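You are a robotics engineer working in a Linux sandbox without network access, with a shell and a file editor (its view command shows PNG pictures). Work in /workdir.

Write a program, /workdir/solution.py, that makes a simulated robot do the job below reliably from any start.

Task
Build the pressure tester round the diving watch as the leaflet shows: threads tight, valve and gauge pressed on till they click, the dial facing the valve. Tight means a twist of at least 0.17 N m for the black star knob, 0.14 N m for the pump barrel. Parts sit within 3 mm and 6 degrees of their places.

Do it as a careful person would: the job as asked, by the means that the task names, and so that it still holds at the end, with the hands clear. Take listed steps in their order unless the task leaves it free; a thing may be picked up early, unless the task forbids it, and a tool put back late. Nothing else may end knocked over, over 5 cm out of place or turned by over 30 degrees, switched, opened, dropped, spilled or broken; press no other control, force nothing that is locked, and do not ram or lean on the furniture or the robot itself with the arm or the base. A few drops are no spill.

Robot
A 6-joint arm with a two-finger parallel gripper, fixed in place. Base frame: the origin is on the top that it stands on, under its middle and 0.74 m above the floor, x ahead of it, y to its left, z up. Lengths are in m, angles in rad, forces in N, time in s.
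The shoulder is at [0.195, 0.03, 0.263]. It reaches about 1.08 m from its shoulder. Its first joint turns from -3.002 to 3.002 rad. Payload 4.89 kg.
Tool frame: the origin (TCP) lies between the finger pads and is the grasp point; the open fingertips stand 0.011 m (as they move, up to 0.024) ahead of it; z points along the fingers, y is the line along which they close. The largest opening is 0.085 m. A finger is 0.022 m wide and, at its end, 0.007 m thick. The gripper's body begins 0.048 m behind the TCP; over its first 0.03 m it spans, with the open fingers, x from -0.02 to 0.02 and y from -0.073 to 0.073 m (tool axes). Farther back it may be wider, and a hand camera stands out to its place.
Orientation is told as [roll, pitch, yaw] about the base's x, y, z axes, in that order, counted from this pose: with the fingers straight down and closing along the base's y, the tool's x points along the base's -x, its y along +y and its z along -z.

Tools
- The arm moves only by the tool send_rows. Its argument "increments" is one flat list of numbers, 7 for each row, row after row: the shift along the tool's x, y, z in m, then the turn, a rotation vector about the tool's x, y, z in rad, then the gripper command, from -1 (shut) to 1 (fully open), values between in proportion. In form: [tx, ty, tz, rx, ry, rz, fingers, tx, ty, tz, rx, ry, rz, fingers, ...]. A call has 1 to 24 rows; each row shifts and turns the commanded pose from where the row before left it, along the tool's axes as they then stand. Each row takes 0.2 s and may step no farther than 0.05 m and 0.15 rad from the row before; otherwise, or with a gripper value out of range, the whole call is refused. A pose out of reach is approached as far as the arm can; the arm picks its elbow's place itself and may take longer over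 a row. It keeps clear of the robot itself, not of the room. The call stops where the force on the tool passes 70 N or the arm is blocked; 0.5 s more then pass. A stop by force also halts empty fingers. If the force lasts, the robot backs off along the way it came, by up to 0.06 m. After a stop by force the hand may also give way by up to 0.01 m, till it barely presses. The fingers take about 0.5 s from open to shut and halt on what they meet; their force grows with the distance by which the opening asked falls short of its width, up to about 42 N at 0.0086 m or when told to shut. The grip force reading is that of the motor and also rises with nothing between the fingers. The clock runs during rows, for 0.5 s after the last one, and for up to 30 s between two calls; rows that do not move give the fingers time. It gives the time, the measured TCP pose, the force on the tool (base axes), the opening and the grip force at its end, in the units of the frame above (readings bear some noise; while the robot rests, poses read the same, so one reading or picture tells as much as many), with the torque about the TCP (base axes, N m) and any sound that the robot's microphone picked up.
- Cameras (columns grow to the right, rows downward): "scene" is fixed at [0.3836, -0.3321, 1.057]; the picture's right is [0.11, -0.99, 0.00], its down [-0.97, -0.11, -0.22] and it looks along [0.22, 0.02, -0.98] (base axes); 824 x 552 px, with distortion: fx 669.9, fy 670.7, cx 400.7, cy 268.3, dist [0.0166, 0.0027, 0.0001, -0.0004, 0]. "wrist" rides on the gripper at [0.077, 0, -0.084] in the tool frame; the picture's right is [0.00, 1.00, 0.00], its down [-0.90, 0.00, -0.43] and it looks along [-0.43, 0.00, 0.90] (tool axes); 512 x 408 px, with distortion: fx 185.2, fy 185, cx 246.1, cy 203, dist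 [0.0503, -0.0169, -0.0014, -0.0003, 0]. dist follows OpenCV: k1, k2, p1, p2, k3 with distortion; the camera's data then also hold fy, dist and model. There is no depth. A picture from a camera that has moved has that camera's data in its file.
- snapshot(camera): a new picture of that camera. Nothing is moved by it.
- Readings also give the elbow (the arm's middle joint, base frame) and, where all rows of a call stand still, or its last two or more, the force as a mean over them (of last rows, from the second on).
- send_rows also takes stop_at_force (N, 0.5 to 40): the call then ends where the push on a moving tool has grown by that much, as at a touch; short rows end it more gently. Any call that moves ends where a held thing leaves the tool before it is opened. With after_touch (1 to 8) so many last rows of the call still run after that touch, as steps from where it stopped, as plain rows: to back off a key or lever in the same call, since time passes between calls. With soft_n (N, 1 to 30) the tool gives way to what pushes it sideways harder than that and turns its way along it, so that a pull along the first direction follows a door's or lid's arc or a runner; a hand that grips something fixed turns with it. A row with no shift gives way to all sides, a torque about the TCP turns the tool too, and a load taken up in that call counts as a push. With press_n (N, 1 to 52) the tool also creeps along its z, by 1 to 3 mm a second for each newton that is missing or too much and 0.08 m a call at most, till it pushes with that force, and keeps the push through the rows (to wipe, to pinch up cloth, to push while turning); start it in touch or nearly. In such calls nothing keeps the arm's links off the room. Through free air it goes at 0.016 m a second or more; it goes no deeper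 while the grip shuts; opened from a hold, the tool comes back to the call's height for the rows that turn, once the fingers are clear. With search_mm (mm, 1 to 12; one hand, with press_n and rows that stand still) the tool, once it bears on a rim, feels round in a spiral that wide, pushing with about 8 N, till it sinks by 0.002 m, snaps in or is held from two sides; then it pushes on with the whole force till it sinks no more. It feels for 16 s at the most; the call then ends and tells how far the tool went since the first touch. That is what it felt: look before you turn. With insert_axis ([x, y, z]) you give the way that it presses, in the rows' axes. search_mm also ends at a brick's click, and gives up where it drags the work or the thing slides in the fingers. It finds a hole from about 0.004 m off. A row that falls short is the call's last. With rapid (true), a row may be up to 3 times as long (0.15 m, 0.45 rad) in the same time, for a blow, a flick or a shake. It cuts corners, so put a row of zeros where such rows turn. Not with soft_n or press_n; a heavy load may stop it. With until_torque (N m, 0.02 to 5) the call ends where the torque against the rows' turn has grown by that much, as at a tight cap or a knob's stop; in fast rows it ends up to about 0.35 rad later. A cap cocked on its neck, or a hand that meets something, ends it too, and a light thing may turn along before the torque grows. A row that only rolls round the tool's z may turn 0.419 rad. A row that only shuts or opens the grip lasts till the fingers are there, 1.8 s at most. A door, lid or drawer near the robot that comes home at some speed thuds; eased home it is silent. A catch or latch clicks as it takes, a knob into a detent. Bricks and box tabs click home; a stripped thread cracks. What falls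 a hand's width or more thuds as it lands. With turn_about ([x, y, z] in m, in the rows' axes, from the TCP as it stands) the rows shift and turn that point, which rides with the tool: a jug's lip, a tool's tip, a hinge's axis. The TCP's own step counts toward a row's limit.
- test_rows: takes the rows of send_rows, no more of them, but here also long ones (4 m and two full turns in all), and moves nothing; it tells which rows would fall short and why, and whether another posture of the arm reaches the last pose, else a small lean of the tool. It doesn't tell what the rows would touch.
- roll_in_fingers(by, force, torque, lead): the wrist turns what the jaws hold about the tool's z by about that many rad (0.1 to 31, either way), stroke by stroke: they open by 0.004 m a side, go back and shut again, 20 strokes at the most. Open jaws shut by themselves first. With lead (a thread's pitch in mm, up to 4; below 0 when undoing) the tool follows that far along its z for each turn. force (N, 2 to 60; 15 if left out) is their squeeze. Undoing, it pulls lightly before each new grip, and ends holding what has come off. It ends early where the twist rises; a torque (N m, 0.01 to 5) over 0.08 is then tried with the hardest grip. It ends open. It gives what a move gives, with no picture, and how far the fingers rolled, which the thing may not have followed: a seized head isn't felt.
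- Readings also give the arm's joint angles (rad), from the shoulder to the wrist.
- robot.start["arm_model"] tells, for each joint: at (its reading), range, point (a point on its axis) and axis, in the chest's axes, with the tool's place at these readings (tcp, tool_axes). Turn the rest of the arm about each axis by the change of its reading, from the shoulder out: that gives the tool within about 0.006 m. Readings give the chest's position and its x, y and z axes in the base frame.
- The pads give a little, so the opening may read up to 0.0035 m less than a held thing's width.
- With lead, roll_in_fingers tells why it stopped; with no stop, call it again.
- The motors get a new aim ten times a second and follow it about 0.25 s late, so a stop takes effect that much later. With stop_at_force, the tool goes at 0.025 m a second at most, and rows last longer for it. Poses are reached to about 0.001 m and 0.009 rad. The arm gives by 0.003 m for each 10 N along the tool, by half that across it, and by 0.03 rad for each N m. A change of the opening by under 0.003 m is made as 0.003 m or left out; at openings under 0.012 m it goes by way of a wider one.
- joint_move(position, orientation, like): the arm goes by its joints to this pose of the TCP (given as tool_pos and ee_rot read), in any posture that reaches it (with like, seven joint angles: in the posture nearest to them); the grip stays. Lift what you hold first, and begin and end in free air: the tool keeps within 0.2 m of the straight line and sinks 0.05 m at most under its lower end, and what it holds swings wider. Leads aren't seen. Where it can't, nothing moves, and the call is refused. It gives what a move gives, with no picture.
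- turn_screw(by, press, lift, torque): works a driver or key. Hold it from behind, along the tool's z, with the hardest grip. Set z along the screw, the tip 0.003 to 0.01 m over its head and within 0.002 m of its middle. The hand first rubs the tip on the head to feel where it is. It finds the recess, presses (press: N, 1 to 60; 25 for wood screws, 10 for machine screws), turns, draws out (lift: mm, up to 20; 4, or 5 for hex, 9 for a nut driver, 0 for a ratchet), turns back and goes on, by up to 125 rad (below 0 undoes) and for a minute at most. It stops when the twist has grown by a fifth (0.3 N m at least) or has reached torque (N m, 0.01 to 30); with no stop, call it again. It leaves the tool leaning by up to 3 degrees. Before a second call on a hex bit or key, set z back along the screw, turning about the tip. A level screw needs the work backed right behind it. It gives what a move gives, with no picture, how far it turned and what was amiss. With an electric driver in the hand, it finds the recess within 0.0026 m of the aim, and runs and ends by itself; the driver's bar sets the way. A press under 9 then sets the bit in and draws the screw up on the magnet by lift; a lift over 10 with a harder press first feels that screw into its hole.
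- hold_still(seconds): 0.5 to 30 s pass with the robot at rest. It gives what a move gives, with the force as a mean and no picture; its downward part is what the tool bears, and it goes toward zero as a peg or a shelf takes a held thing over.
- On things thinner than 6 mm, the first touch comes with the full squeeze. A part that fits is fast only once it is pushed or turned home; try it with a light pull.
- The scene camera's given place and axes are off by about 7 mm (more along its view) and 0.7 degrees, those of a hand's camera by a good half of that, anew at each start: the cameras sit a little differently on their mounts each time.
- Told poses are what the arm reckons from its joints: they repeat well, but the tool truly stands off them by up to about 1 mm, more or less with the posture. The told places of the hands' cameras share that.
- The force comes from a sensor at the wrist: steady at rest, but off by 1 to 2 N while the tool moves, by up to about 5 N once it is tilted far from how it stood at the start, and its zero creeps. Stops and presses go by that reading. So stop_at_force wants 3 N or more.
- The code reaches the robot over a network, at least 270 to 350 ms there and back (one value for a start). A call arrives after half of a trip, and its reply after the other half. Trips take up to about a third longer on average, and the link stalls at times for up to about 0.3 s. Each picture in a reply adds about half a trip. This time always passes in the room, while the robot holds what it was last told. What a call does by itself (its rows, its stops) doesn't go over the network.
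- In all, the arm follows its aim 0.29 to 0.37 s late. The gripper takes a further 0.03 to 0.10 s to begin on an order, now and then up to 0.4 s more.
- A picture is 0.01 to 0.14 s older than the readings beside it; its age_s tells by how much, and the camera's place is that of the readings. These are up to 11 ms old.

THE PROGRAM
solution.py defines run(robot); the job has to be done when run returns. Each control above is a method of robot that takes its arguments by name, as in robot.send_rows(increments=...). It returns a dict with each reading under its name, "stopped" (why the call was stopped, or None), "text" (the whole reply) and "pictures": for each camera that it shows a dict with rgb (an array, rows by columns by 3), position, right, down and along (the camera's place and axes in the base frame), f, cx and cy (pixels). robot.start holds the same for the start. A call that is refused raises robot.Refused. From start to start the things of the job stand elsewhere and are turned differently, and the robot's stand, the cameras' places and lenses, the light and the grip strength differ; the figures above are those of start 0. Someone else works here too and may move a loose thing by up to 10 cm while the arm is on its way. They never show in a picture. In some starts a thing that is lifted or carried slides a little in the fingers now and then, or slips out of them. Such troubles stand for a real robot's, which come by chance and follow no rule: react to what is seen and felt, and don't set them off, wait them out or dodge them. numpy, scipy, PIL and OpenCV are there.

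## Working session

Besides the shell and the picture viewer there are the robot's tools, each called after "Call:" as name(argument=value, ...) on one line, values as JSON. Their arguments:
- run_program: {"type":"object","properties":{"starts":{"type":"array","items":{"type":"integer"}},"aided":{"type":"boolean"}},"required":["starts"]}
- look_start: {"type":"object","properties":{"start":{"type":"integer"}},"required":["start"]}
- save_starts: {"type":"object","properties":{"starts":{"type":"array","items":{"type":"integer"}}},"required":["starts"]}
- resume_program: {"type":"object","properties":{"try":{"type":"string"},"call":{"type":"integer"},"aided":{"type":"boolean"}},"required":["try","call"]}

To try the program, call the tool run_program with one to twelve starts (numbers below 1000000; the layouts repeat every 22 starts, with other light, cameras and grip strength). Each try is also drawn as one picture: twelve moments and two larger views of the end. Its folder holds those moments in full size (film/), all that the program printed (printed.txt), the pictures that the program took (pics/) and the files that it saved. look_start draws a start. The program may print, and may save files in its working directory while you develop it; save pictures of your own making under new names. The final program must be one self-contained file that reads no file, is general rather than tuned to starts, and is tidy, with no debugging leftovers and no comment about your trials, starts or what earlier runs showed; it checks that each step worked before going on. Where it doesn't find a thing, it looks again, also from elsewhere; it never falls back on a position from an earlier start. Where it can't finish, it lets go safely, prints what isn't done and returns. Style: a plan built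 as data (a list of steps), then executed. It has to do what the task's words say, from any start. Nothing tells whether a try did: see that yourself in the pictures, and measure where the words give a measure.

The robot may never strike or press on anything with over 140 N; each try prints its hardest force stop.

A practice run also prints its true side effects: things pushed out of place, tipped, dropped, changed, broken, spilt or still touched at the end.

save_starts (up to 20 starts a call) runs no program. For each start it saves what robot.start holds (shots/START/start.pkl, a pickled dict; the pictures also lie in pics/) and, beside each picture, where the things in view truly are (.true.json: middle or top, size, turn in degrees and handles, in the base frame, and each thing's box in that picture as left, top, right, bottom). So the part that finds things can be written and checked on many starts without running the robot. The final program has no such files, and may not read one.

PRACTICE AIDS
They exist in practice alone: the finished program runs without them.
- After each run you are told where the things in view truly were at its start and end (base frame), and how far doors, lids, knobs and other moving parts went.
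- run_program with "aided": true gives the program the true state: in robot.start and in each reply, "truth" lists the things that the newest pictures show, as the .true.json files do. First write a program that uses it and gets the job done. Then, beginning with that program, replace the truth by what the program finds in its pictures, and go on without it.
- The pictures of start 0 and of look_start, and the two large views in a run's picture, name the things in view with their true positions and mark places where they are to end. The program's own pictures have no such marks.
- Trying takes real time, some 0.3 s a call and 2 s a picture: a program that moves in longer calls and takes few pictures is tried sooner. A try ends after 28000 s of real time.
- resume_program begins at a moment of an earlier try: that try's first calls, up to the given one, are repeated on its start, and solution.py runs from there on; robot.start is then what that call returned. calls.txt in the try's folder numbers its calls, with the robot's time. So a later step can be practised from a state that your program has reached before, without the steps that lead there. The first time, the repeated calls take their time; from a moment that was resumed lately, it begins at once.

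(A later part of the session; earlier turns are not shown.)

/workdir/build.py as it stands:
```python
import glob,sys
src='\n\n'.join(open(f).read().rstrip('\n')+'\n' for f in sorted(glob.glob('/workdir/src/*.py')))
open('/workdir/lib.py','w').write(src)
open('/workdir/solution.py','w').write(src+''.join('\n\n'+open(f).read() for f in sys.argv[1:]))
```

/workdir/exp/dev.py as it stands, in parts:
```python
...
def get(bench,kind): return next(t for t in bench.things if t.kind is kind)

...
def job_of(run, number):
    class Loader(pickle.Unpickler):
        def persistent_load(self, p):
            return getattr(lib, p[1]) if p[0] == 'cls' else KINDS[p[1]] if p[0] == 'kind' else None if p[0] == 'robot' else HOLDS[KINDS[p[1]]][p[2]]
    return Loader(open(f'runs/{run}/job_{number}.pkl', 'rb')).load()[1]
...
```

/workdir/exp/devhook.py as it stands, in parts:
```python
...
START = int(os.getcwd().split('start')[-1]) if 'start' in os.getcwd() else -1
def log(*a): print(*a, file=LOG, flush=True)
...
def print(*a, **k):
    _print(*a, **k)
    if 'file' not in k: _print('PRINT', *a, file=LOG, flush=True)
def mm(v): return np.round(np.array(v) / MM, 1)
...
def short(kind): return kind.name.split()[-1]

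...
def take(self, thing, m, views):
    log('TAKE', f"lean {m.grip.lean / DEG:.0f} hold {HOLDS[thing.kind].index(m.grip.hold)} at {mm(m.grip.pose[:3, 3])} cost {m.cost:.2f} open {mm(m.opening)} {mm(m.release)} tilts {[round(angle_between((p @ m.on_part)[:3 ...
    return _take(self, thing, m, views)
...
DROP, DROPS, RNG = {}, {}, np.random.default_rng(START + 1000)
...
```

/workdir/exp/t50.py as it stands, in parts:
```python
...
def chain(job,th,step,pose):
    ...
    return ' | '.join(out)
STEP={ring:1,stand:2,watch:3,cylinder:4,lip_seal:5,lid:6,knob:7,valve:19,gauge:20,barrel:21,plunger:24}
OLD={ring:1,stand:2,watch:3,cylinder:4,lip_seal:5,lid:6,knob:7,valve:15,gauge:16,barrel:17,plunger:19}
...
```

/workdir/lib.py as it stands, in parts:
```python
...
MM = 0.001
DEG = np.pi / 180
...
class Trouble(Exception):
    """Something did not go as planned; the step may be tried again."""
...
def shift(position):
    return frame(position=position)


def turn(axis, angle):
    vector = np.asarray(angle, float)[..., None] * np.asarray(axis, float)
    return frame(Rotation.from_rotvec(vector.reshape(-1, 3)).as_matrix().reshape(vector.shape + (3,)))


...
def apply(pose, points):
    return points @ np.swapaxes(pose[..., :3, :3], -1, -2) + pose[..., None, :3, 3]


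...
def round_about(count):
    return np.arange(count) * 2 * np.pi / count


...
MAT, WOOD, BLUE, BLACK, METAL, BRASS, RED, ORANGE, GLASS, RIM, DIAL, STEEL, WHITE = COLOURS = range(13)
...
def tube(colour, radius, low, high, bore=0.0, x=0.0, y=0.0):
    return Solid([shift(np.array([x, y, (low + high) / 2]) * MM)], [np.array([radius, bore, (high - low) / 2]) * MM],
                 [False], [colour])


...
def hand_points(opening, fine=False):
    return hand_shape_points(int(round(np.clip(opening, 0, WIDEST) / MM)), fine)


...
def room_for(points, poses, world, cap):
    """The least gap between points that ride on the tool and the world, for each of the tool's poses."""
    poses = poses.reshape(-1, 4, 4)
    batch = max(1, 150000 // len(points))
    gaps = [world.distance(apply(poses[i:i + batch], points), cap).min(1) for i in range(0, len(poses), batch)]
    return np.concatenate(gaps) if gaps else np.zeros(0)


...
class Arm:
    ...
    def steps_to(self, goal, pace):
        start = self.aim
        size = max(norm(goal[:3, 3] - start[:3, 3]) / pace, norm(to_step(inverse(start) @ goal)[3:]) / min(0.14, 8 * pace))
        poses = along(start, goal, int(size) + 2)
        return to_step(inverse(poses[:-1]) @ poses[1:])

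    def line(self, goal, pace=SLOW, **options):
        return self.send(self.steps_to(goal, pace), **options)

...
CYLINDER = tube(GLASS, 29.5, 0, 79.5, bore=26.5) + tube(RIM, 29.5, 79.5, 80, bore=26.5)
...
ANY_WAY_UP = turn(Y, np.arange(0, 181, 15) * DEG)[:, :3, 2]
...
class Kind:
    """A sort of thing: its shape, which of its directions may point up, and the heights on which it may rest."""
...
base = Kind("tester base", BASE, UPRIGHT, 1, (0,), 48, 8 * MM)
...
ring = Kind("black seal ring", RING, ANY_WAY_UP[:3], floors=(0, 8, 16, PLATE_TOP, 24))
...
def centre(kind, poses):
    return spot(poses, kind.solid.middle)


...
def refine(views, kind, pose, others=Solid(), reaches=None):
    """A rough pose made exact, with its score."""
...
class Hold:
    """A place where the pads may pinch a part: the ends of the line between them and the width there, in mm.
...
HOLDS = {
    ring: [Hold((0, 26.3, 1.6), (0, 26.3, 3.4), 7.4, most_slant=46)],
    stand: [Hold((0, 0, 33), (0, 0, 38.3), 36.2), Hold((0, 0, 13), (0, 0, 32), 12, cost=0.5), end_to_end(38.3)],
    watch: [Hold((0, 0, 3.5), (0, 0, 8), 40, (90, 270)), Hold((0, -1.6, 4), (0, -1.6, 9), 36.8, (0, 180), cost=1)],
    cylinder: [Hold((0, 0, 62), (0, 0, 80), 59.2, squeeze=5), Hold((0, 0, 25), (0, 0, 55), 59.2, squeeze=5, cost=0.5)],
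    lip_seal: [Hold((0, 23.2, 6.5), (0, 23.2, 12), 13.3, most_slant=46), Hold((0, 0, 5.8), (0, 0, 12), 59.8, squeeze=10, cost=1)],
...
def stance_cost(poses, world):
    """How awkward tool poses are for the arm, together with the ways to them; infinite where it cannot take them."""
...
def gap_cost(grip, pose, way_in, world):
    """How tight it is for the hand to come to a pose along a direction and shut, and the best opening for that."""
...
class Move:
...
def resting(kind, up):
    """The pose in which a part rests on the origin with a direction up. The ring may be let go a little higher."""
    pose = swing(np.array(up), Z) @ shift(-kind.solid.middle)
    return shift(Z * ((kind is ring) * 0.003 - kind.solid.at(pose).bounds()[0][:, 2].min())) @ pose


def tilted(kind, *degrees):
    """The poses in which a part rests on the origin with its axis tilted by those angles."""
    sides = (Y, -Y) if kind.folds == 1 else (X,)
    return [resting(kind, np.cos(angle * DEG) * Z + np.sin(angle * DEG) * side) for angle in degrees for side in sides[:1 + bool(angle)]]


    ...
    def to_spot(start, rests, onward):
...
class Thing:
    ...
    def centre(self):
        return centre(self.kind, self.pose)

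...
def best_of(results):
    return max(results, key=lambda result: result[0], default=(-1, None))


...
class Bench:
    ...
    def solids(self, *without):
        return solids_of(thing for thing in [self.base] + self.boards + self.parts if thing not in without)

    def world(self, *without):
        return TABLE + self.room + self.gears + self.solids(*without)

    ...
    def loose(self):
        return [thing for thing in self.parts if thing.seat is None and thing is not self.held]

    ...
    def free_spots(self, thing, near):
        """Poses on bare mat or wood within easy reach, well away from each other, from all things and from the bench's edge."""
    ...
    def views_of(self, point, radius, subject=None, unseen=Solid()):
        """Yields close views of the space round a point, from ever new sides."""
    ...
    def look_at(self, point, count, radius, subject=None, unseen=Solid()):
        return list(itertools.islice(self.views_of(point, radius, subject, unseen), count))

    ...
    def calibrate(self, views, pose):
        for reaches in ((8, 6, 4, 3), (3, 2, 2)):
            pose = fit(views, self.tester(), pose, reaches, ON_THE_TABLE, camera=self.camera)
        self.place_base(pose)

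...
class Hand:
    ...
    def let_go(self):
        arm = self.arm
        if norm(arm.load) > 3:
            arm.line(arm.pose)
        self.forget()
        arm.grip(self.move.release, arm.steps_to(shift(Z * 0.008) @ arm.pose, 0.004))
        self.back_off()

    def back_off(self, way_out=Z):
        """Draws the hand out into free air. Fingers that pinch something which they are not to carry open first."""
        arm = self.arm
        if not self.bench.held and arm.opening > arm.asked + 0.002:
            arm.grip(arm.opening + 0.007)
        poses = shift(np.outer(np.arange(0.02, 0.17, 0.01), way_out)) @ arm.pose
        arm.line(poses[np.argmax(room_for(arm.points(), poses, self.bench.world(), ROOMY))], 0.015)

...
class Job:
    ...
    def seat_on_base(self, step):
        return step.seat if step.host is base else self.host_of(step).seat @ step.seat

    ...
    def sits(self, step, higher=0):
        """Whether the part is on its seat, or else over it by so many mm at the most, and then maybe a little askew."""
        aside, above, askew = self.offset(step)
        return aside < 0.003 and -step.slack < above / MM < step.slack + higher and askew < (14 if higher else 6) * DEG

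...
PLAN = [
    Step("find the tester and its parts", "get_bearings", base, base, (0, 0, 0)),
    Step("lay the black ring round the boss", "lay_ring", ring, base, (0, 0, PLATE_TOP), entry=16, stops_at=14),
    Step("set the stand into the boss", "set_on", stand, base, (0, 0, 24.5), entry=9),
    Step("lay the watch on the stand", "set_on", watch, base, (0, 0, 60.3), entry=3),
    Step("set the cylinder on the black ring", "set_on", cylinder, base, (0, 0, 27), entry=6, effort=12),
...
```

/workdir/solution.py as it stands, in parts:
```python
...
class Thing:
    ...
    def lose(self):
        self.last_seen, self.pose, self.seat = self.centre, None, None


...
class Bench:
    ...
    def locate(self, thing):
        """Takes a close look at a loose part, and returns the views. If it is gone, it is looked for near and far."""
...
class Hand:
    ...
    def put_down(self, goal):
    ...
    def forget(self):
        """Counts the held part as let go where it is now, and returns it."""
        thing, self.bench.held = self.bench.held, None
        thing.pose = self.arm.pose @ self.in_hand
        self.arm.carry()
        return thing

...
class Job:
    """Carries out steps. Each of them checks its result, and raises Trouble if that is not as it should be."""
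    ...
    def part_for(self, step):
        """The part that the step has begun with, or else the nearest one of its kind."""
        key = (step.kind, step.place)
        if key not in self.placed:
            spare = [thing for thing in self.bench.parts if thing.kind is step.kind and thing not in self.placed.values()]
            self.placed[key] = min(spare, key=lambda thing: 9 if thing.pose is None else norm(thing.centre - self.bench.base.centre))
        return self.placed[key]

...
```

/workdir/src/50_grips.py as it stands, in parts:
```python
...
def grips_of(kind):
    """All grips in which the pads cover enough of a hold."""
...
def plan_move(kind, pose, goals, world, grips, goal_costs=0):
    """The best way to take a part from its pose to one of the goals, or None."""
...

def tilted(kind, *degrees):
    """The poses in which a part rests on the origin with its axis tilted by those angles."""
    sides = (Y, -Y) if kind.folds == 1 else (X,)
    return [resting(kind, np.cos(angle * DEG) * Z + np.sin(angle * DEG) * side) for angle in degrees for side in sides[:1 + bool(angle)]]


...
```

```bash
cd /workdir && for s in 2 12 16 20; do echo start $s; grep -E "^TURNS" runs/020_start$s/log.txt | sed 's/ err.*tilt/ tilt/' | cut -c1-230; done
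```

```text
start 2
TURNS  [3.1] 3 [5.8] 1 [5.8] 2 [5.8] 3 [5.8] 3 [2.6] 3 tilt 0.0 true 0
TURNS  [2.4] 3 [5.8] 2 [5.8] 0 [5.8] 1 [5.8] 1 [3.3] 4 tilt 0.0 true 0
TURNS  [2.5] 2 [5.8] 2 [5.8] 2 [5.8] 2 [5.8] 4 [3.1] -0 tilt 0.0 true 0
TURNS  2 2 [2.8] 2 [2.0] 2 [2.8] 4 [2.2] 5 [2.6!] -8 11 tilt 0.0 true 0
TURNS  3 4 [2.8] 5 [2.0] 7 6 5 6 6 8 9 6 6 9 7 9 11 14 tilt 0.0 true 0
TURNS  3 3 [2.8] 1 [2.0] -1 [1.6!] -4 5 9 11 12 10 13 18 18 16 17 16 17 21 22 25 24 tilt 0.0 true 0
TURNS  53 46 tilt 0.0 true 0
TURNS  1 0 [1.1!] -10 11 12 13 16 21 22 25 56 tilt 0.0 true 0
TURNS  [3.1] 5 [5.8] 5 [3.7] 2 tilt 0.0 true 0
TURNS  1 1 [0.9] 3 [0.9] 2 [0.9] 2 [0.9] 1 [0.9] 3 [0.3] 4 [0.9!] -8 10 12 14 16 18 20 20 22 25 tilt 0.0 true 0
start 12
TURNS  [3.4] 6 [5.8] 0 [5.8] 2 [5.8] -0 [5.8] -2 [2.3] 6 tilt 0.0 true 0
TURNS  [2.8] 3 [5.8] 3 [5.8] 1 [5.8] -2 [5.8] 1 [2.9] 2 tilt 0.0 true 0
TURNS  [2.8] 6 [5.8] -2 [5.8] 3 [5.8] 0 [5.8] 3 [2.9] 1 tilt 0.0 true 0
TURNS  3 3 [2.8] 1 [2.0] 2 [2.8] 1 [2.2] 6 6 6 10 14 tilt 0.0 true 0
TURNS  2 1 [2.8] 6 3 3 4 5 3 4 3 1 3 [0.9] 5 [0.2!] -7 7 5 6 4 7 5 5 8 6 5 7 5 8 6 5 10 9 9 9 12 tilt 0.0 true 0
TURNS  -0 2 [2.8] 3 [2.0] 2 [2.7!] -6 4 8 6 11 14 12 16 16 14 21 18 22 20 26 28 tilt 0.0 true 0
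TURNS  21 26 43 tilt 0.0 true 0
TURNS  1 1 [0.6!] -7 9 14 15 16 16 19 30 29 tilt 0.0 true 0
TURNS  [3.4] 5 [5.8] 3 [3.4] 3 tilt 0.0 true 0
TURNS  3 2 [0.9] 2 [0.9] 2 [0.9] -1 [0.9] -0 [0.9] -0 [0.3] 1 [0.9!] -11 11 12 14 16 17 18 21 22 tilt 0.0 true 0
start 16
TURNS  [3.4] 2 [5.8] 2 [5.8] 3 [5.8] 2 [5.8] 1 [2.3] 4 tilt 0.0 true 0
TURNS  [2.8] -0 [5.8] 2 [5.8] 3 [5.8] 3 [5.8] 3 [2.9] 1 tilt 0.0 true 0
TURNS  [2.8] 3 [5.8] 2 [5.8] 2 [5.8] 3 [5.8] 4 [2.9] 1 tilt 0.0 true 0
TURNS  3 3 [2.8] 2 [2.0] 2 [2.8] 1 [2.2] 2 [0.3!] -13 12 tilt 0.0 true 0
TURNS  4 4 [2.8] 5 [2.0] 8 9 9 8 8 9 8 9 8 11 9 11 tilt 0.0 true 0
TURNS  1 2 [2.8] 2 [2.0] 3 [1.9!] -8 6 7 8 8 11 10 12 14 11 16 14 14 15 15 17 16 20 22 22 25 29 tilt 0.0 true 0
TURNS  30 21 12 50 tilt 0.0 true 0
TURNS  3 2 [2.0!] -9 12 16 21 22 27 36 tilt 0.0 true 0
TURNS  [3.2] 2 [5.8] 6 [3.5] 4 tilt 0.0 true 0
TURNS  2 2 [0.9] 4 [0.9] 3 [0.9] 3 [0.9] 3 [0.9] 5 [0.3] 3 [0.9!] -11 13 15 15 17 18 21 22 tilt 0.0 true 0
start 20
TURNS  [3.3] 9 [5.8] 1 [5.8] 0 [5.8] 2 [5.8] 2 [2.4] 3 tilt 0.0 true 0
TURNS  [2.8] 4 [5.8] 2 [5.8] 2 [5.8] 4 [5.8] 2 [2.9] 1 tilt 0.0 true 0
TURNS  [2.8] 1 [5.8] 4 [5.8] 3 [5.8] 2 [5.9] 4 [2.8] 2 tilt 0.0 true 0
TURNS  5 4 4 2 3 4 [2.8] 2 [1.5] 1 [2.8] 1 [2.2] 4 [0.5!] -7 10 tilt 0.0 true 0
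TURNS  3 6 3 5 2 4 5 [2.8] 8 7 6 6 10 7 6 7 7 6 8 5 3 6 7 7 5 6 4 9 7 8 8 7 8 8 10 8 11 12 tilt 0.0 true 0
TURNS  0 3 [2.8] 0 [2.0] -1 [1.8!] -8 6 3 10 10 9 10 8 10 13 16 20 15 21 25 34 tilt 0.0 true 0
TURNS  31 21 26 tilt 0.0 true 0
TURNS  0 1 [0.9!] -10 11 13 18 20 22 36 45 tilt 0.0 true 0
TURNS  [3.2] 5 [5.8] -3 [3.5] 2 tilt 0.0 true 0
TURNS  2 1 [0.9] 1 [0.9] -0 [0.9] 1 [0.9] -0 [0.9] -1 [0.3] 3 [0.9] 3 [0.2!] -14 17 17 18 22 21 tilt 0.0 true 0
```

```bash
cd /workdir && rm -rf src_v3 && cp -r src src_v3 && cat > exp/p1.py <<'E'
from exp.sub import sub
sub('30', '''cylinder = Kind("clear cylinder", CYLINDER, ANY_WAY_UP[[0, 1, 5, 6]], faintness=0.1)
''', '''cylinder = Kind("clear cylinder", CYLINDER, ANY_WAY_UP[[0, 1, 5, 6]], faintness=0.1)
''')
sub('30', '''laid_ring = Kind("black seal ring with its mirror image in the boss", tube(BLACK, 30, 1.5, 3.5), ring.ups)
''', '')
sub('30', '''turns=36, faintness=0.06)
''', '''turns=36, faintness=0.06)

# Once in place, the ring is mirrored in the boss, and of the cylinder only the rim stands out against the base.
LOOKS_IN_PLACE = {ring: replace(ring, solid=tube(BLACK, 30, 1.5, 3.5)),
                  cylinder: replace(cylinder, solid=tube(RIM, 29.5, 79.5, 80), faintness=0.17)}
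''')
sub('70', '''        kind = laid_ring if step.kind is ring else step.kind
        views = bench.look_at(centre(kind, bench.base.pose @ self.seat_on_base(step)), 3, 0.03, thing)
        bench.calibrate(views, bench.base.pose)
        home = bench.base.pose @ self.seat_on_base(step)
        quality, thing.pose = best_of(refine(views, kind, pose, bench.solids(thing))
                                      for pose in (home, thing.pose, shift(Z * 0.003) @ home))
        self.quality = quality
        if quality < 0.25 - 1.5 * kind.faintness:
            raise Trouble(f"the {step.kind.name} is not at its seat")
''', '''        kind, seat = LOOKS_IN_PLACE.get(step.kind, step.kind), self.seat_on_base(step)
        more_views = bench.views_of(centre(kind, bench.base.pose @ seat), 0.03, thing)
        for _ in range(2):
            views = list(itertools.islice(more_views, 3))
            bench.calibrate(views, bench.base.pose)
            poses = (bench.base.pose @ seat, thing.pose, shift(Z * 0.003) @ bench.base.pose @ seat)
            quality, pose = best_of(refine(views, kind, pose, bench.solids(thing)) for pose in poses)
            self.quality = quality
            if quality > 0.28:
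                thing.pose = pose
                return
        raise Trouble(f"the {step.kind.name} is not at its seat")
''')
sub('70', '(0, 0, 24.5), entry=9)', '(0, 0, 24.5), entry=9, effort=8)')
sub('25', '''            is_empty = self.grip_force < 1 or self.opening < 0.002
            if "left the tool" in str(reply["stopped"]) or len(self.held) and is_empty:
''', '''            if len(self.held) and ("left the tool" in str(reply["stopped"]) or self.grip_force < 1 or self.opening < 0.002):
''')
sub('60', '''        arm.line(shift(-Z * 0.005) @ tool, MM, stop_at_force=3)
        self.let_go()
''', '''        arm.line(shift(-Z * 0.005) @ tool, MM, stop_at_force=3)
        self.let_go(-arm.pose[:3, 2])
''')
sub('60', '''    def let_go(self):''', '''    def let_go(self, way_out=Z):''')
sub('60', '''arm.steps_to(shift(Z * 0.008) @ arm.pose, 0.004))
        self.back_off()
''', '''arm.steps_to(shift(way_out * 0.008) @ arm.pose, 0.004))
        self.back_off(way_out)
''')
sub('50', '(0, -3, 3, -6, 6)', '(0, -3, 3, -6, 6, -8.5, 8.5)')
sub('50', '''to_spot(pose, tilted(kind, 30, 45, 60), None)
                or to_spot(pose, tilted(kind, 90, 180), None))''', '''to_spot(pose, tilted(kind, 30, 45, 60, 68, 75), None)
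                or to_spot(pose, tilted(kind, 180), None))''')
sub('70', '''            for force in (12, 20, 28, 36, 44):
''', '''            for force in range(12, step.effort + 1, 8):
''')
sub('70', '''            if self.sits(step, step.entry) and (arm.clicks == clicks or not self.sits(step)):
''', '''            is_askew = thing.pose[2, 2] < np.cos(3.5 * DEG)
            if self.sits(step, step.entry) and (arm.clicks == clicks or is_askew or not self.sits(step)):
''')
sub('70', 'entry=7.5, stops_at=3)', 'entry=7.5, stops_at=3, effort=12)')
sub('70', 'entry=9, stops_at=3)', 'entry=9, stops_at=3, effort=44)')
sub('70', 'for number in (1, 3, 2)]', 'for number in (1, 3, 2, 1)]')
sub('65', '''                if np.sum(np.array(twists) >= torque) >= 2:
''', '''                if np.sum(np.array(twists) >= torque) >= 2 or twists[-1] > 1.6 * torque:
''')
E
python3 -m exp.p1 && python3 build.py && sed -i 's/valve:19,gauge:20,barrel:21,plunger:24/valve:20,gauge:21,barrel:22,plunger:25/' exp/t50.py && cat > exp/t53.py <<'E'
from t50 import *
run=sys.argv[1]; rng=np.random.default_rng(1)
for kind in (lip_seal,watch,lid):
    job=job_of(run,OLD[kind]); b=job.bench; th=next(t for t in b.loose() if t.kind is kind); step=PLAN[STEP[kind]]
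    for sp in b.free_spots(th,th.centre)[:2]:
        pose=sp@turn(Z,rng.uniform(0,7))@resting(kind,-Z if kind is not lid else -Z*np.cos(.5)+Y*np.sin(.5))
        print(kind.name,mm(sp[:3,3]),chain(job,th,step,pose),flush=True)
E
(timeout 500 python3 exp/t53.py 020_start2 > v/t50a.txt 2>&1 &); timeout 500 python3 exp/t53.py 020_start12; sleep 20; cat v/t50a.txt
```

```text
orange lip seal [ 393.3 -269.7    8. ] 7s/26 h0 lean 180 c1.0 ->tilt 180 tt[0, 0] | 7s/26 h0 lean 180 c1.0 ->tilt 180 tt[0, 0] | 7s/26 h0 lean 180 c1.0 ->tilt 180 tt[0, 0] | 7s/26 h0 lean 180 c1.0 ->tilt 180 tt[0, 0] | 7s/26 h0 lean 180 c1.0 ->tilt 180 tt[0, 0]
orange lip seal [ 393.4 -489.7    8. ] 6s/22 h0 lean 135 c1.7 ->tilt 75 tt[45, 60] | DONE 2s h0 lean 38 c3.2 ->tilt 0 tt[37, 38]
diving watch [ 393.4 -489.7    8. ] 12s/46 h0 lean 180 c0.3 ->tilt 180 tt[0, 0] | 9s/34 h0 lean -120 c2.4 ->tilt 68 tt[60, 52] | 17s/15 h0 lean -38 c2.0 ->tilt 0 tt[31, 38] | DONE 1s h0 lean 0 c0.9 ->tilt 0 tt[0, 0]
diving watch [ 393.3 -279.7    8. ] 8s/30 h0 lean -120 c2.7 ->tilt 68 tt[60, 52] | DONE 1s h0 lean -60 c1.8 ->tilt 0 tt[8, 60]
chamber lid [ 393.4 -489.7    8. ] 36s/22 h1 lean -120 c1.7 ->tilt 60 tt[31, 60] | DONE 2s h0 lean -30 c0.4 ->tilt 0 tt[30, 30]
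chamber lid [ 393.3 -269.7    8. ] 22s/14 h1 lean 105 c2.3 ->tilt 45 tt[46, 60] | DONE 2s h0 lean 30 c0.3 ->tilt 0 tt[17, 30]
orange lip seal [539.8  15.9   8. ] 7s/26 h0 lean 180 c0.9 ->tilt 180 tt[0, 0] | 7s/26 h0 lean 180 c0.9 ->tilt 180 tt[0, 0] | 7s/26 h0 lean 180 c0.9 ->tilt 180 tt[0, 0] | 7s/26 h0 lean 180 c0.9 ->tilt 180 tt[0, 0] | 7s/26 h0 lean 180 c0.9 ->tilt 180 tt[0, 0]
orange lip seal [ 660.3 -259.8    0. ] 7s/26 h0 lean 180 c0.9 ->tilt 180 tt[0, 0] | 7s/26 h0 lean 180 c0.9 ->tilt 180 tt[0, 0] | 7s/26 h0 lean 180 c0.9 ->tilt 180 tt[0, 0] | 7s/26 h0 lean 180 c0.9 ->tilt 180 tt[0, 0] | 7s/26 h0 lean 180 c0.9 ->tilt 180 tt[0, 0]
diving watch [518.6  37.1   8. ] 8s/30 h0 lean -120 c1.6 ->tilt 68 tt[60, 52] | DONE 2s h0 lean 22 c1.4 ->tilt 0 tt[46, 22]
diving watch [405.3 150.1   0. ] 8s/30 h0 lean -120 c1.6 ->tilt 68 tt[60, 52] | DONE 2s h0 lean 22 c1.4 ->tilt 0 tt[46, 22]
chamber lid [ 660.3 -259.8    0. ] 22s/14 h1 lean 105 c1.9 ->tilt 45 tt[46, 60] | DONE 3s h0 lean 0 c0.3 ->tilt 0 tt[45, 0]
chamber lid [539.8  15.9   8. ] 22s/14 h1 lean 105 c1.9 ->tilt 45 tt[46, 60] | DONE 2s h0 lean 0 c0.3 ->tilt 0 tt[45, 0]
```

```bash
cd /workdir && cat > exp/p2.py <<'E'
from exp.sub import sub
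s=open('/workdir/src/50_grips.py').read()
a=s.index('def tilted(')
s=s[:a]+'''def tilted(kind, degrees):
    """The poses in which a part rests on the origin with its axis tilted by an angle, each turned all round."""
    sides = {gauge: (90, 270), watch: (0, 90, 180, 270), lid: (30, 90, 150, 210, 270, 330)}.get(kind, (0, 180))
    ups = (turn(Z, np.array(sides[:len(sides) if degrees % 180 else 1]) * DEG) @ turn(Y, degrees * DEG))[:, :3, 2]
    return np.concatenate([turn(Z, round_about(12)) @ resting(kind, up) for up in ups])


def plan_detour(kind, pose, spots, world, finish):
    """A move to a free spot, after which the part is nearer to its goal than now. finish plans the last move."""
    def to_spot(tilts_there, onward=None):
        for degrees, place in itertools.product(tilts_there, spots):
            goals = place @ tilted(kind, degrees)
            move = plan_move(kind, pose, goals, world, grips_of(kind))
            if move and onward:
                moves = [onward(goal) for goal in (goals if degrees or kind.folds == 1 else goals[:1])]
                move = plan_move(kind, pose, goals, world, grips_of(kind), [later.cost if later else np.inf for later in moves])
            if move:
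                return move
        return None

    def stand_up(start):
        return plan_move(kind, start, spots[0] @ tilted(kind, 0), world, grips_of(kind))

    if kind in (ring, watch, lip_seal, lid):
        return to_spot([0], finish) or to_spot([30, 45, 60, 68, 75, 180])
    return (to_spot([90, 0] if kind is gauge else [0, 90], finish) or to_spot([90, 70, 110], stand_up)
            or to_spot([90, 70, 110, 180]))
'''
open('/workdir/src/50_grips.py','w').write(s)
E
python3 -m exp.p2 && python3 build.py && (timeout 500 python3 exp/t53.py 020_start2 > v/t50a.txt 2>&1 &); sleep 1; timeout 500 python3 exp/t53.py 020_start12; sleep 20; cat v/t50a.txt
```

```text
orange lip seal [ 393.3 -269.7    8. ] 6s/26 h0 lean 180 c1.0 ->tilt 180 tt[0, 0] | 6s/26 h0 lean 180 c1.0 ->tilt 180 tt[0, 0] | 6s/26 h0 lean 180 c1.0 ->tilt 180 tt[0, 0] | 6s/26 h0 lean 180 c1.0 ->tilt 180 tt[0, 0] | 6s/26 h0 lean 180 c1.0 ->tilt 180 tt[0, 0]
orange lip seal [ 393.4 -489.7    8. ] 5s/22 h0 lean 135 c1.9 ->tilt 75 tt[45, 60] | DONE 2s h0 lean 38 c3.2 ->tilt 0 tt[38, 38]
diving watch [ 393.4 -489.7    8. ] 5s/18 h1 lean -120 c2.9 ->tilt 68 tt[60, 52] | 12s/15 h1 lean 22 c2.8 ->tilt 0 tt[46, 22] | DONE 0s h0 lean 0 c0.9 ->tilt 0 tt[0, 0]
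diving watch [ 393.3 -279.7    8. ] 5s/18 h0 lean -120 c2.7 ->tilt 68 tt[60, 52] | DONE 1s h0 lean -60 c1.8 ->tilt 0 tt[8, 60]
chamber lid [ 393.4 -489.7    8. ] 27s/14 h1 lean -120 c1.7 ->tilt 60 tt[31, 60] | DONE 2s h0 lean -30 c0.4 ->tilt 0 tt[30, 30]
chamber lid [ 393.3 -269.7    8. ] 17s/10 h1 lean 105 c2.3 ->tilt 45 tt[46, 60] | DONE 2s h0 lean 30 c0.3 ->tilt 0 tt[17, 30]
orange lip seal [539.8  15.9   8. ] 6s/26 h0 lean 180 c0.9 ->tilt 180 tt[0, 0] | 6s/26 h0 lean 180 c0.9 ->tilt 180 tt[0, 0] | 6s/26 h0 lean 180 c0.9 ->tilt 180 tt[0, 0] | 6s/26 h0 lean 180 c0.9 ->tilt 180 tt[0, 0] | 6s/26 h0 lean 180 c0.9 ->tilt 180 tt[0, 0]
orange lip seal [ 660.3 -259.8    0. ] 6s/26 h0 lean 180 c0.9 ->tilt 180 tt[0, 0] | 6s/26 h0 lean 180 c0.9 ->tilt 180 tt[0, 0] | 6s/26 h0 lean 180 c0.9 ->tilt 180 tt[0, 0] | 6s/26 h0 lean 180 c0.9 ->tilt 180 tt[0, 0] | 6s/26 h0 lean 180 c0.9 ->tilt 180 tt[0, 0]
diving watch [518.6  37.1   8. ] 5s/18 h0 lean -120 c1.6 ->tilt 68 tt[60, 52] | DONE 2s h0 lean 22 c1.4 ->tilt 0 tt[46, 22]
diving watch [405.3 150.1   0. ] 5s/18 h0 lean -120 c1.6 ->tilt 68 tt[60, 52] | DONE 2s h0 lean 22 c1.4 ->tilt 0 tt[46, 22]
chamber lid [ 660.3 -259.8    0. ] 18s/10 h1 lean 105 c1.9 ->tilt 45 tt[46, 60] | DONE 4s h0 lean 0 c0.3 ->tilt 0 tt[45, 0]
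chamber lid [539.8  15.9   8. ] 18s/10 h1 lean 105 c1.9 ->tilt 45 tt[46, 60] | DONE 2s h0 lean 30 c0.3 ->tilt 0 tt[15, 30]
```

```bash
cd /workdir && cat > exp/t54.py <<'E'
from t50 import *
from collections import Counter
kind=lip_seal; job=job_of('020_start2',5); b=job.bench; th=next(t for t in b.loose() if t.kind is kind); world=b.world(th)
sp=b.free_spots(th,th.centre); pose=sp[0]@resting(kind,-Z); C={}
for g in grips_of(kind):
    if not 100*DEG<abs(g.lean)<151*DEG: continue
    poses=pose@g.turns@g.pose; sc=stance_cost(poses,world); order=np.argsort(sc)[:5]
    ok=[gap_cost(g,poses[i],poses[i,:3,2],world)[0]+sc[i] for i in order if np.isfinite(sc[i])]
    own=room_for(hand_points(g.width + 0.006, True), g.pose, kind.solid, 0.01)[0]
    if ok and np.isfinite(min(ok)):
        ends=[]
        for d in (60,68,75,82):
            tools=np.concatenate([s@tilted(kind,d) for s in sp])@g.pose; e=stance_cost(tools,world); o=np.argsort(e)[:10]
            ends.append(round(float(min([gap_cost(g,tools[i],-Z,world)[0]+e[i] for i in o if np.isfinite(e[i])],default=np.inf)),1))
        print('h',HOLDS[kind].index(g.hold),round(g.lean/DEG),mm(g.pose[:3,3]),round(g.cost,1),round(min(ok),1),'own',mm(own),ends)
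E
python3 exp/t54.py
```

```text
(no output)
```

```bash
cd /workdir && cat > exp/t54.py <<'E'
from t50 import *
kind=lip_seal; job=job_of('020_start2',5); b=job.bench; th=next(t for t in b.loose() if t.kind is kind); world=b.world(th)
sp=b.free_spots(th,th.centre); pose=sp[0]@resting(kind,-Z); print(mm(sp[0][:3,3]),mm(pose[:3,3]))
for g in grips_of(kind):
    if not 110*DEG<g.lean<151*DEG: continue
    poses=pose@g.turns@g.pose; sc=stance_cost(poses,world); i=np.argmin(sc)
    low=apply(poses[i],hand_points(g.width,True))[:,2].min()-sp[0][2,3]
    if low>-0.001: print('h',HOLDS[kind].index(g.hold),round(g.lean/DEG),mm(g.pose[:3,3]),round(g.cost,1),'stance',round(sc[i],1),'low',mm(low))
E
python3 exp/t54.py
```

```text
[539.8  15.9   8. ] [539.8  15.9  20. ]
h 0 135 [ 10.4  23.2 -13.2] 0.8 stance 0.3 low -0.0
h 0 135 [  9.6  23.2 -12.4] 0.5 stance 0.3 low -0.8
h 0 142 [  7.4  23.2 -14.3] 0.8 stance 0.2 low 0.1
h 0 142 [  6.7  23.2 -13.5] 0.5 stance 0.2 low -0.8
h 0 150 [  6.4  23.2 -13.8] 0.7 stance 0.1 low -1.0
h 0 150 [  4.2  23.2 -15.1] 0.8 stance 0.1 low 0.3
h 0 150 [  3.7  23.2 -14.1] 0.6 stance 0.1 low -0.7
h 1 128 [ 9.1  0.  -8.8] 1.8 stance 0.5 low 0.3
h 1 128 [ 8.2  0.  -8.1] 1.5 stance 0.5 low -0.4
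h 1 135 [ 6.7  0.  -9.8] 1.8 stance 0.3 low 0.4
h 1 135 [ 5.9  0.  -9.1] 1.5 stance 0.3 low -0.4
h 1 142 [  4.2   0.  -10.5] 1.8 stance 0.2 low 0.5
h 1 142 [ 3.5  0.  -9.7] 1.5 stance 0.2 low -0.4
h 1 150 [ 3.8  0.  -9.7] 1.7 stance 0.1 low -0.6
h 1 150 [  1.6   0.  -10.9] 1.8 stance 0.1 low 0.7
h 1 150 [  1.1   0.  -10. ] 1.6 stance 0.1 low -0.3
```

```bash
cd /workdir && cat > exp/p3.py <<'E'
from exp.sub import sub
sub('50','''    lip_seal: [Hold((0, 23.2, 6.5), (0, 23.2, 12), 13.3, most_slant=46), Hold((0, 0, 5.8), (0, 0, 12), 59.8, squeeze=10, cost=1)],
''','''    lip_seal: [Hold((0, 23.2, 6.5), (0, 23.2, 12), 13.3, most_slant=46), Hold((0, 23.2, 5.8), (0, 23.2, 10), 13.3, most_slant=53, cost=1),
               Hold((0, 0, 5.8), (0, 0, 11), 59.8, squeeze=10, cost=1.5)],
''')
E
python3 -m exp.p3 && python3 build.py && sed -i 's/for kind in (lip_seal,watch,lid):/for kind in (lip_seal,):/; s/\[:2\]:/[:4]:/' exp/t53.py && (timeout 500 python3 exp/t53.py 020_start2 > v/t50a.txt 2>&1 &); sleep 4; timeout 500 python3 exp/t53.py 020_start12; sleep 10; cat v/t50a.txt
```

```text
orange lip seal [ 393.3 -269.7    8. ] 7s/22 h1 lean 135 c2.9 ->tilt 75 tt[45, 60] | DONE 1s h0 lean 38 c3.3 ->tilt 0 tt[39, 37]
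orange lip seal [ 393.4 -489.7    8. ] 6s/18 h1 lean 128 c2.6 ->tilt 68 tt[52, 59] | DONE 2s h0 lean 15 c2.9 ->tilt 0 tt[53, 15]
orange lip seal [ 393.2 -179.7    8. ] 6s/18 h2 lean -120 c3.6 ->tilt 68 tt[60, 52] | DONE 2s h0 lean -38 c3.2 ->tilt 0 tt[33, 38]
orange lip seal [ 363.3 -359.7    0. ] 7s/22 h1 lean 135 c2.8 ->tilt 75 tt[45, 60] | DONE 1s h0 lean 38 c3.3 ->tilt 0 tt[39, 38]
orange lip seal [539.8  15.9   8. ] 4s/14 h2 lean -120 c4.8 ->tilt 60 tt[60, 60] | DONE 3s h0 lean 15 c2.8 ->tilt 0 tt[45, 15]
orange lip seal [ 660.3 -259.8    0. ] 5s/15 h2 lean -120 c5.1 ->tilt 60 tt[60, 60] | DONE 3s h0 lean 15 c2.8 ->tilt 0 tt[45, 15]
orange lip seal [ 518.7 -132.6    0. ] 4s/14 h2 lean -120 c4.8 ->tilt 60 tt[60, 60] | DONE 3s h0 lean -15 c2.8 ->tilt 0 tt[45, 15]
orange lip seal [ 674.3 -132.5    8. ] 7s/22 h1 lean 135 c2.8 ->tilt 75 tt[45, 60] | DONE 2s h0 lean 38 c3.2 ->tilt 0 tt[38, 37]
```

```bash
cd /workdir && cat > exp/e5.py <<'E'
DROP = {None: 0.4}
FLIP = {25: [lip_seal], 40: [lip_seal, watch], 28: [watch], 29: [lid], 31: [lip_seal], 33: [lid]}.get(START, [])
_carry_out = Job.carry_out
def carry_out(self, step):
    if step.kind in FLIP:
        FLIP.remove(step.kind); thing = self.part_for(step); b = self.bench; DROPS[thing] = True
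        try:
            for _ in range(3):
                views = b.locate(thing)
                if thing.pose[2, 2] < -0.5: break
                moves = (plan_move(step.kind, thing.pose, s @ tilted(step.kind, d), b.world(thing), grips_of(step.kind)) for d in (120, 112, 105, 0) for s in b.free_spots(thing, thing.centre))
                m = next(m for m in moves if m)
                self.hand.take(thing, m, views); self.hand.put_down(m.goal)
        except Trouble as t:
            log('sabotage trouble', t)
            if b.held: self.hand.forget().lose()
            self.hand.back_off()
        log('SABOTAGED', short(step.kind))
    return _carry_out(self, step)
Job.carry_out = carry_out
E
python3 build.py exp/devhook.py exp/e5.py && python3 -c "import ast;ast.parse(open('solution.py').read())"
```

```text
(no output)
```

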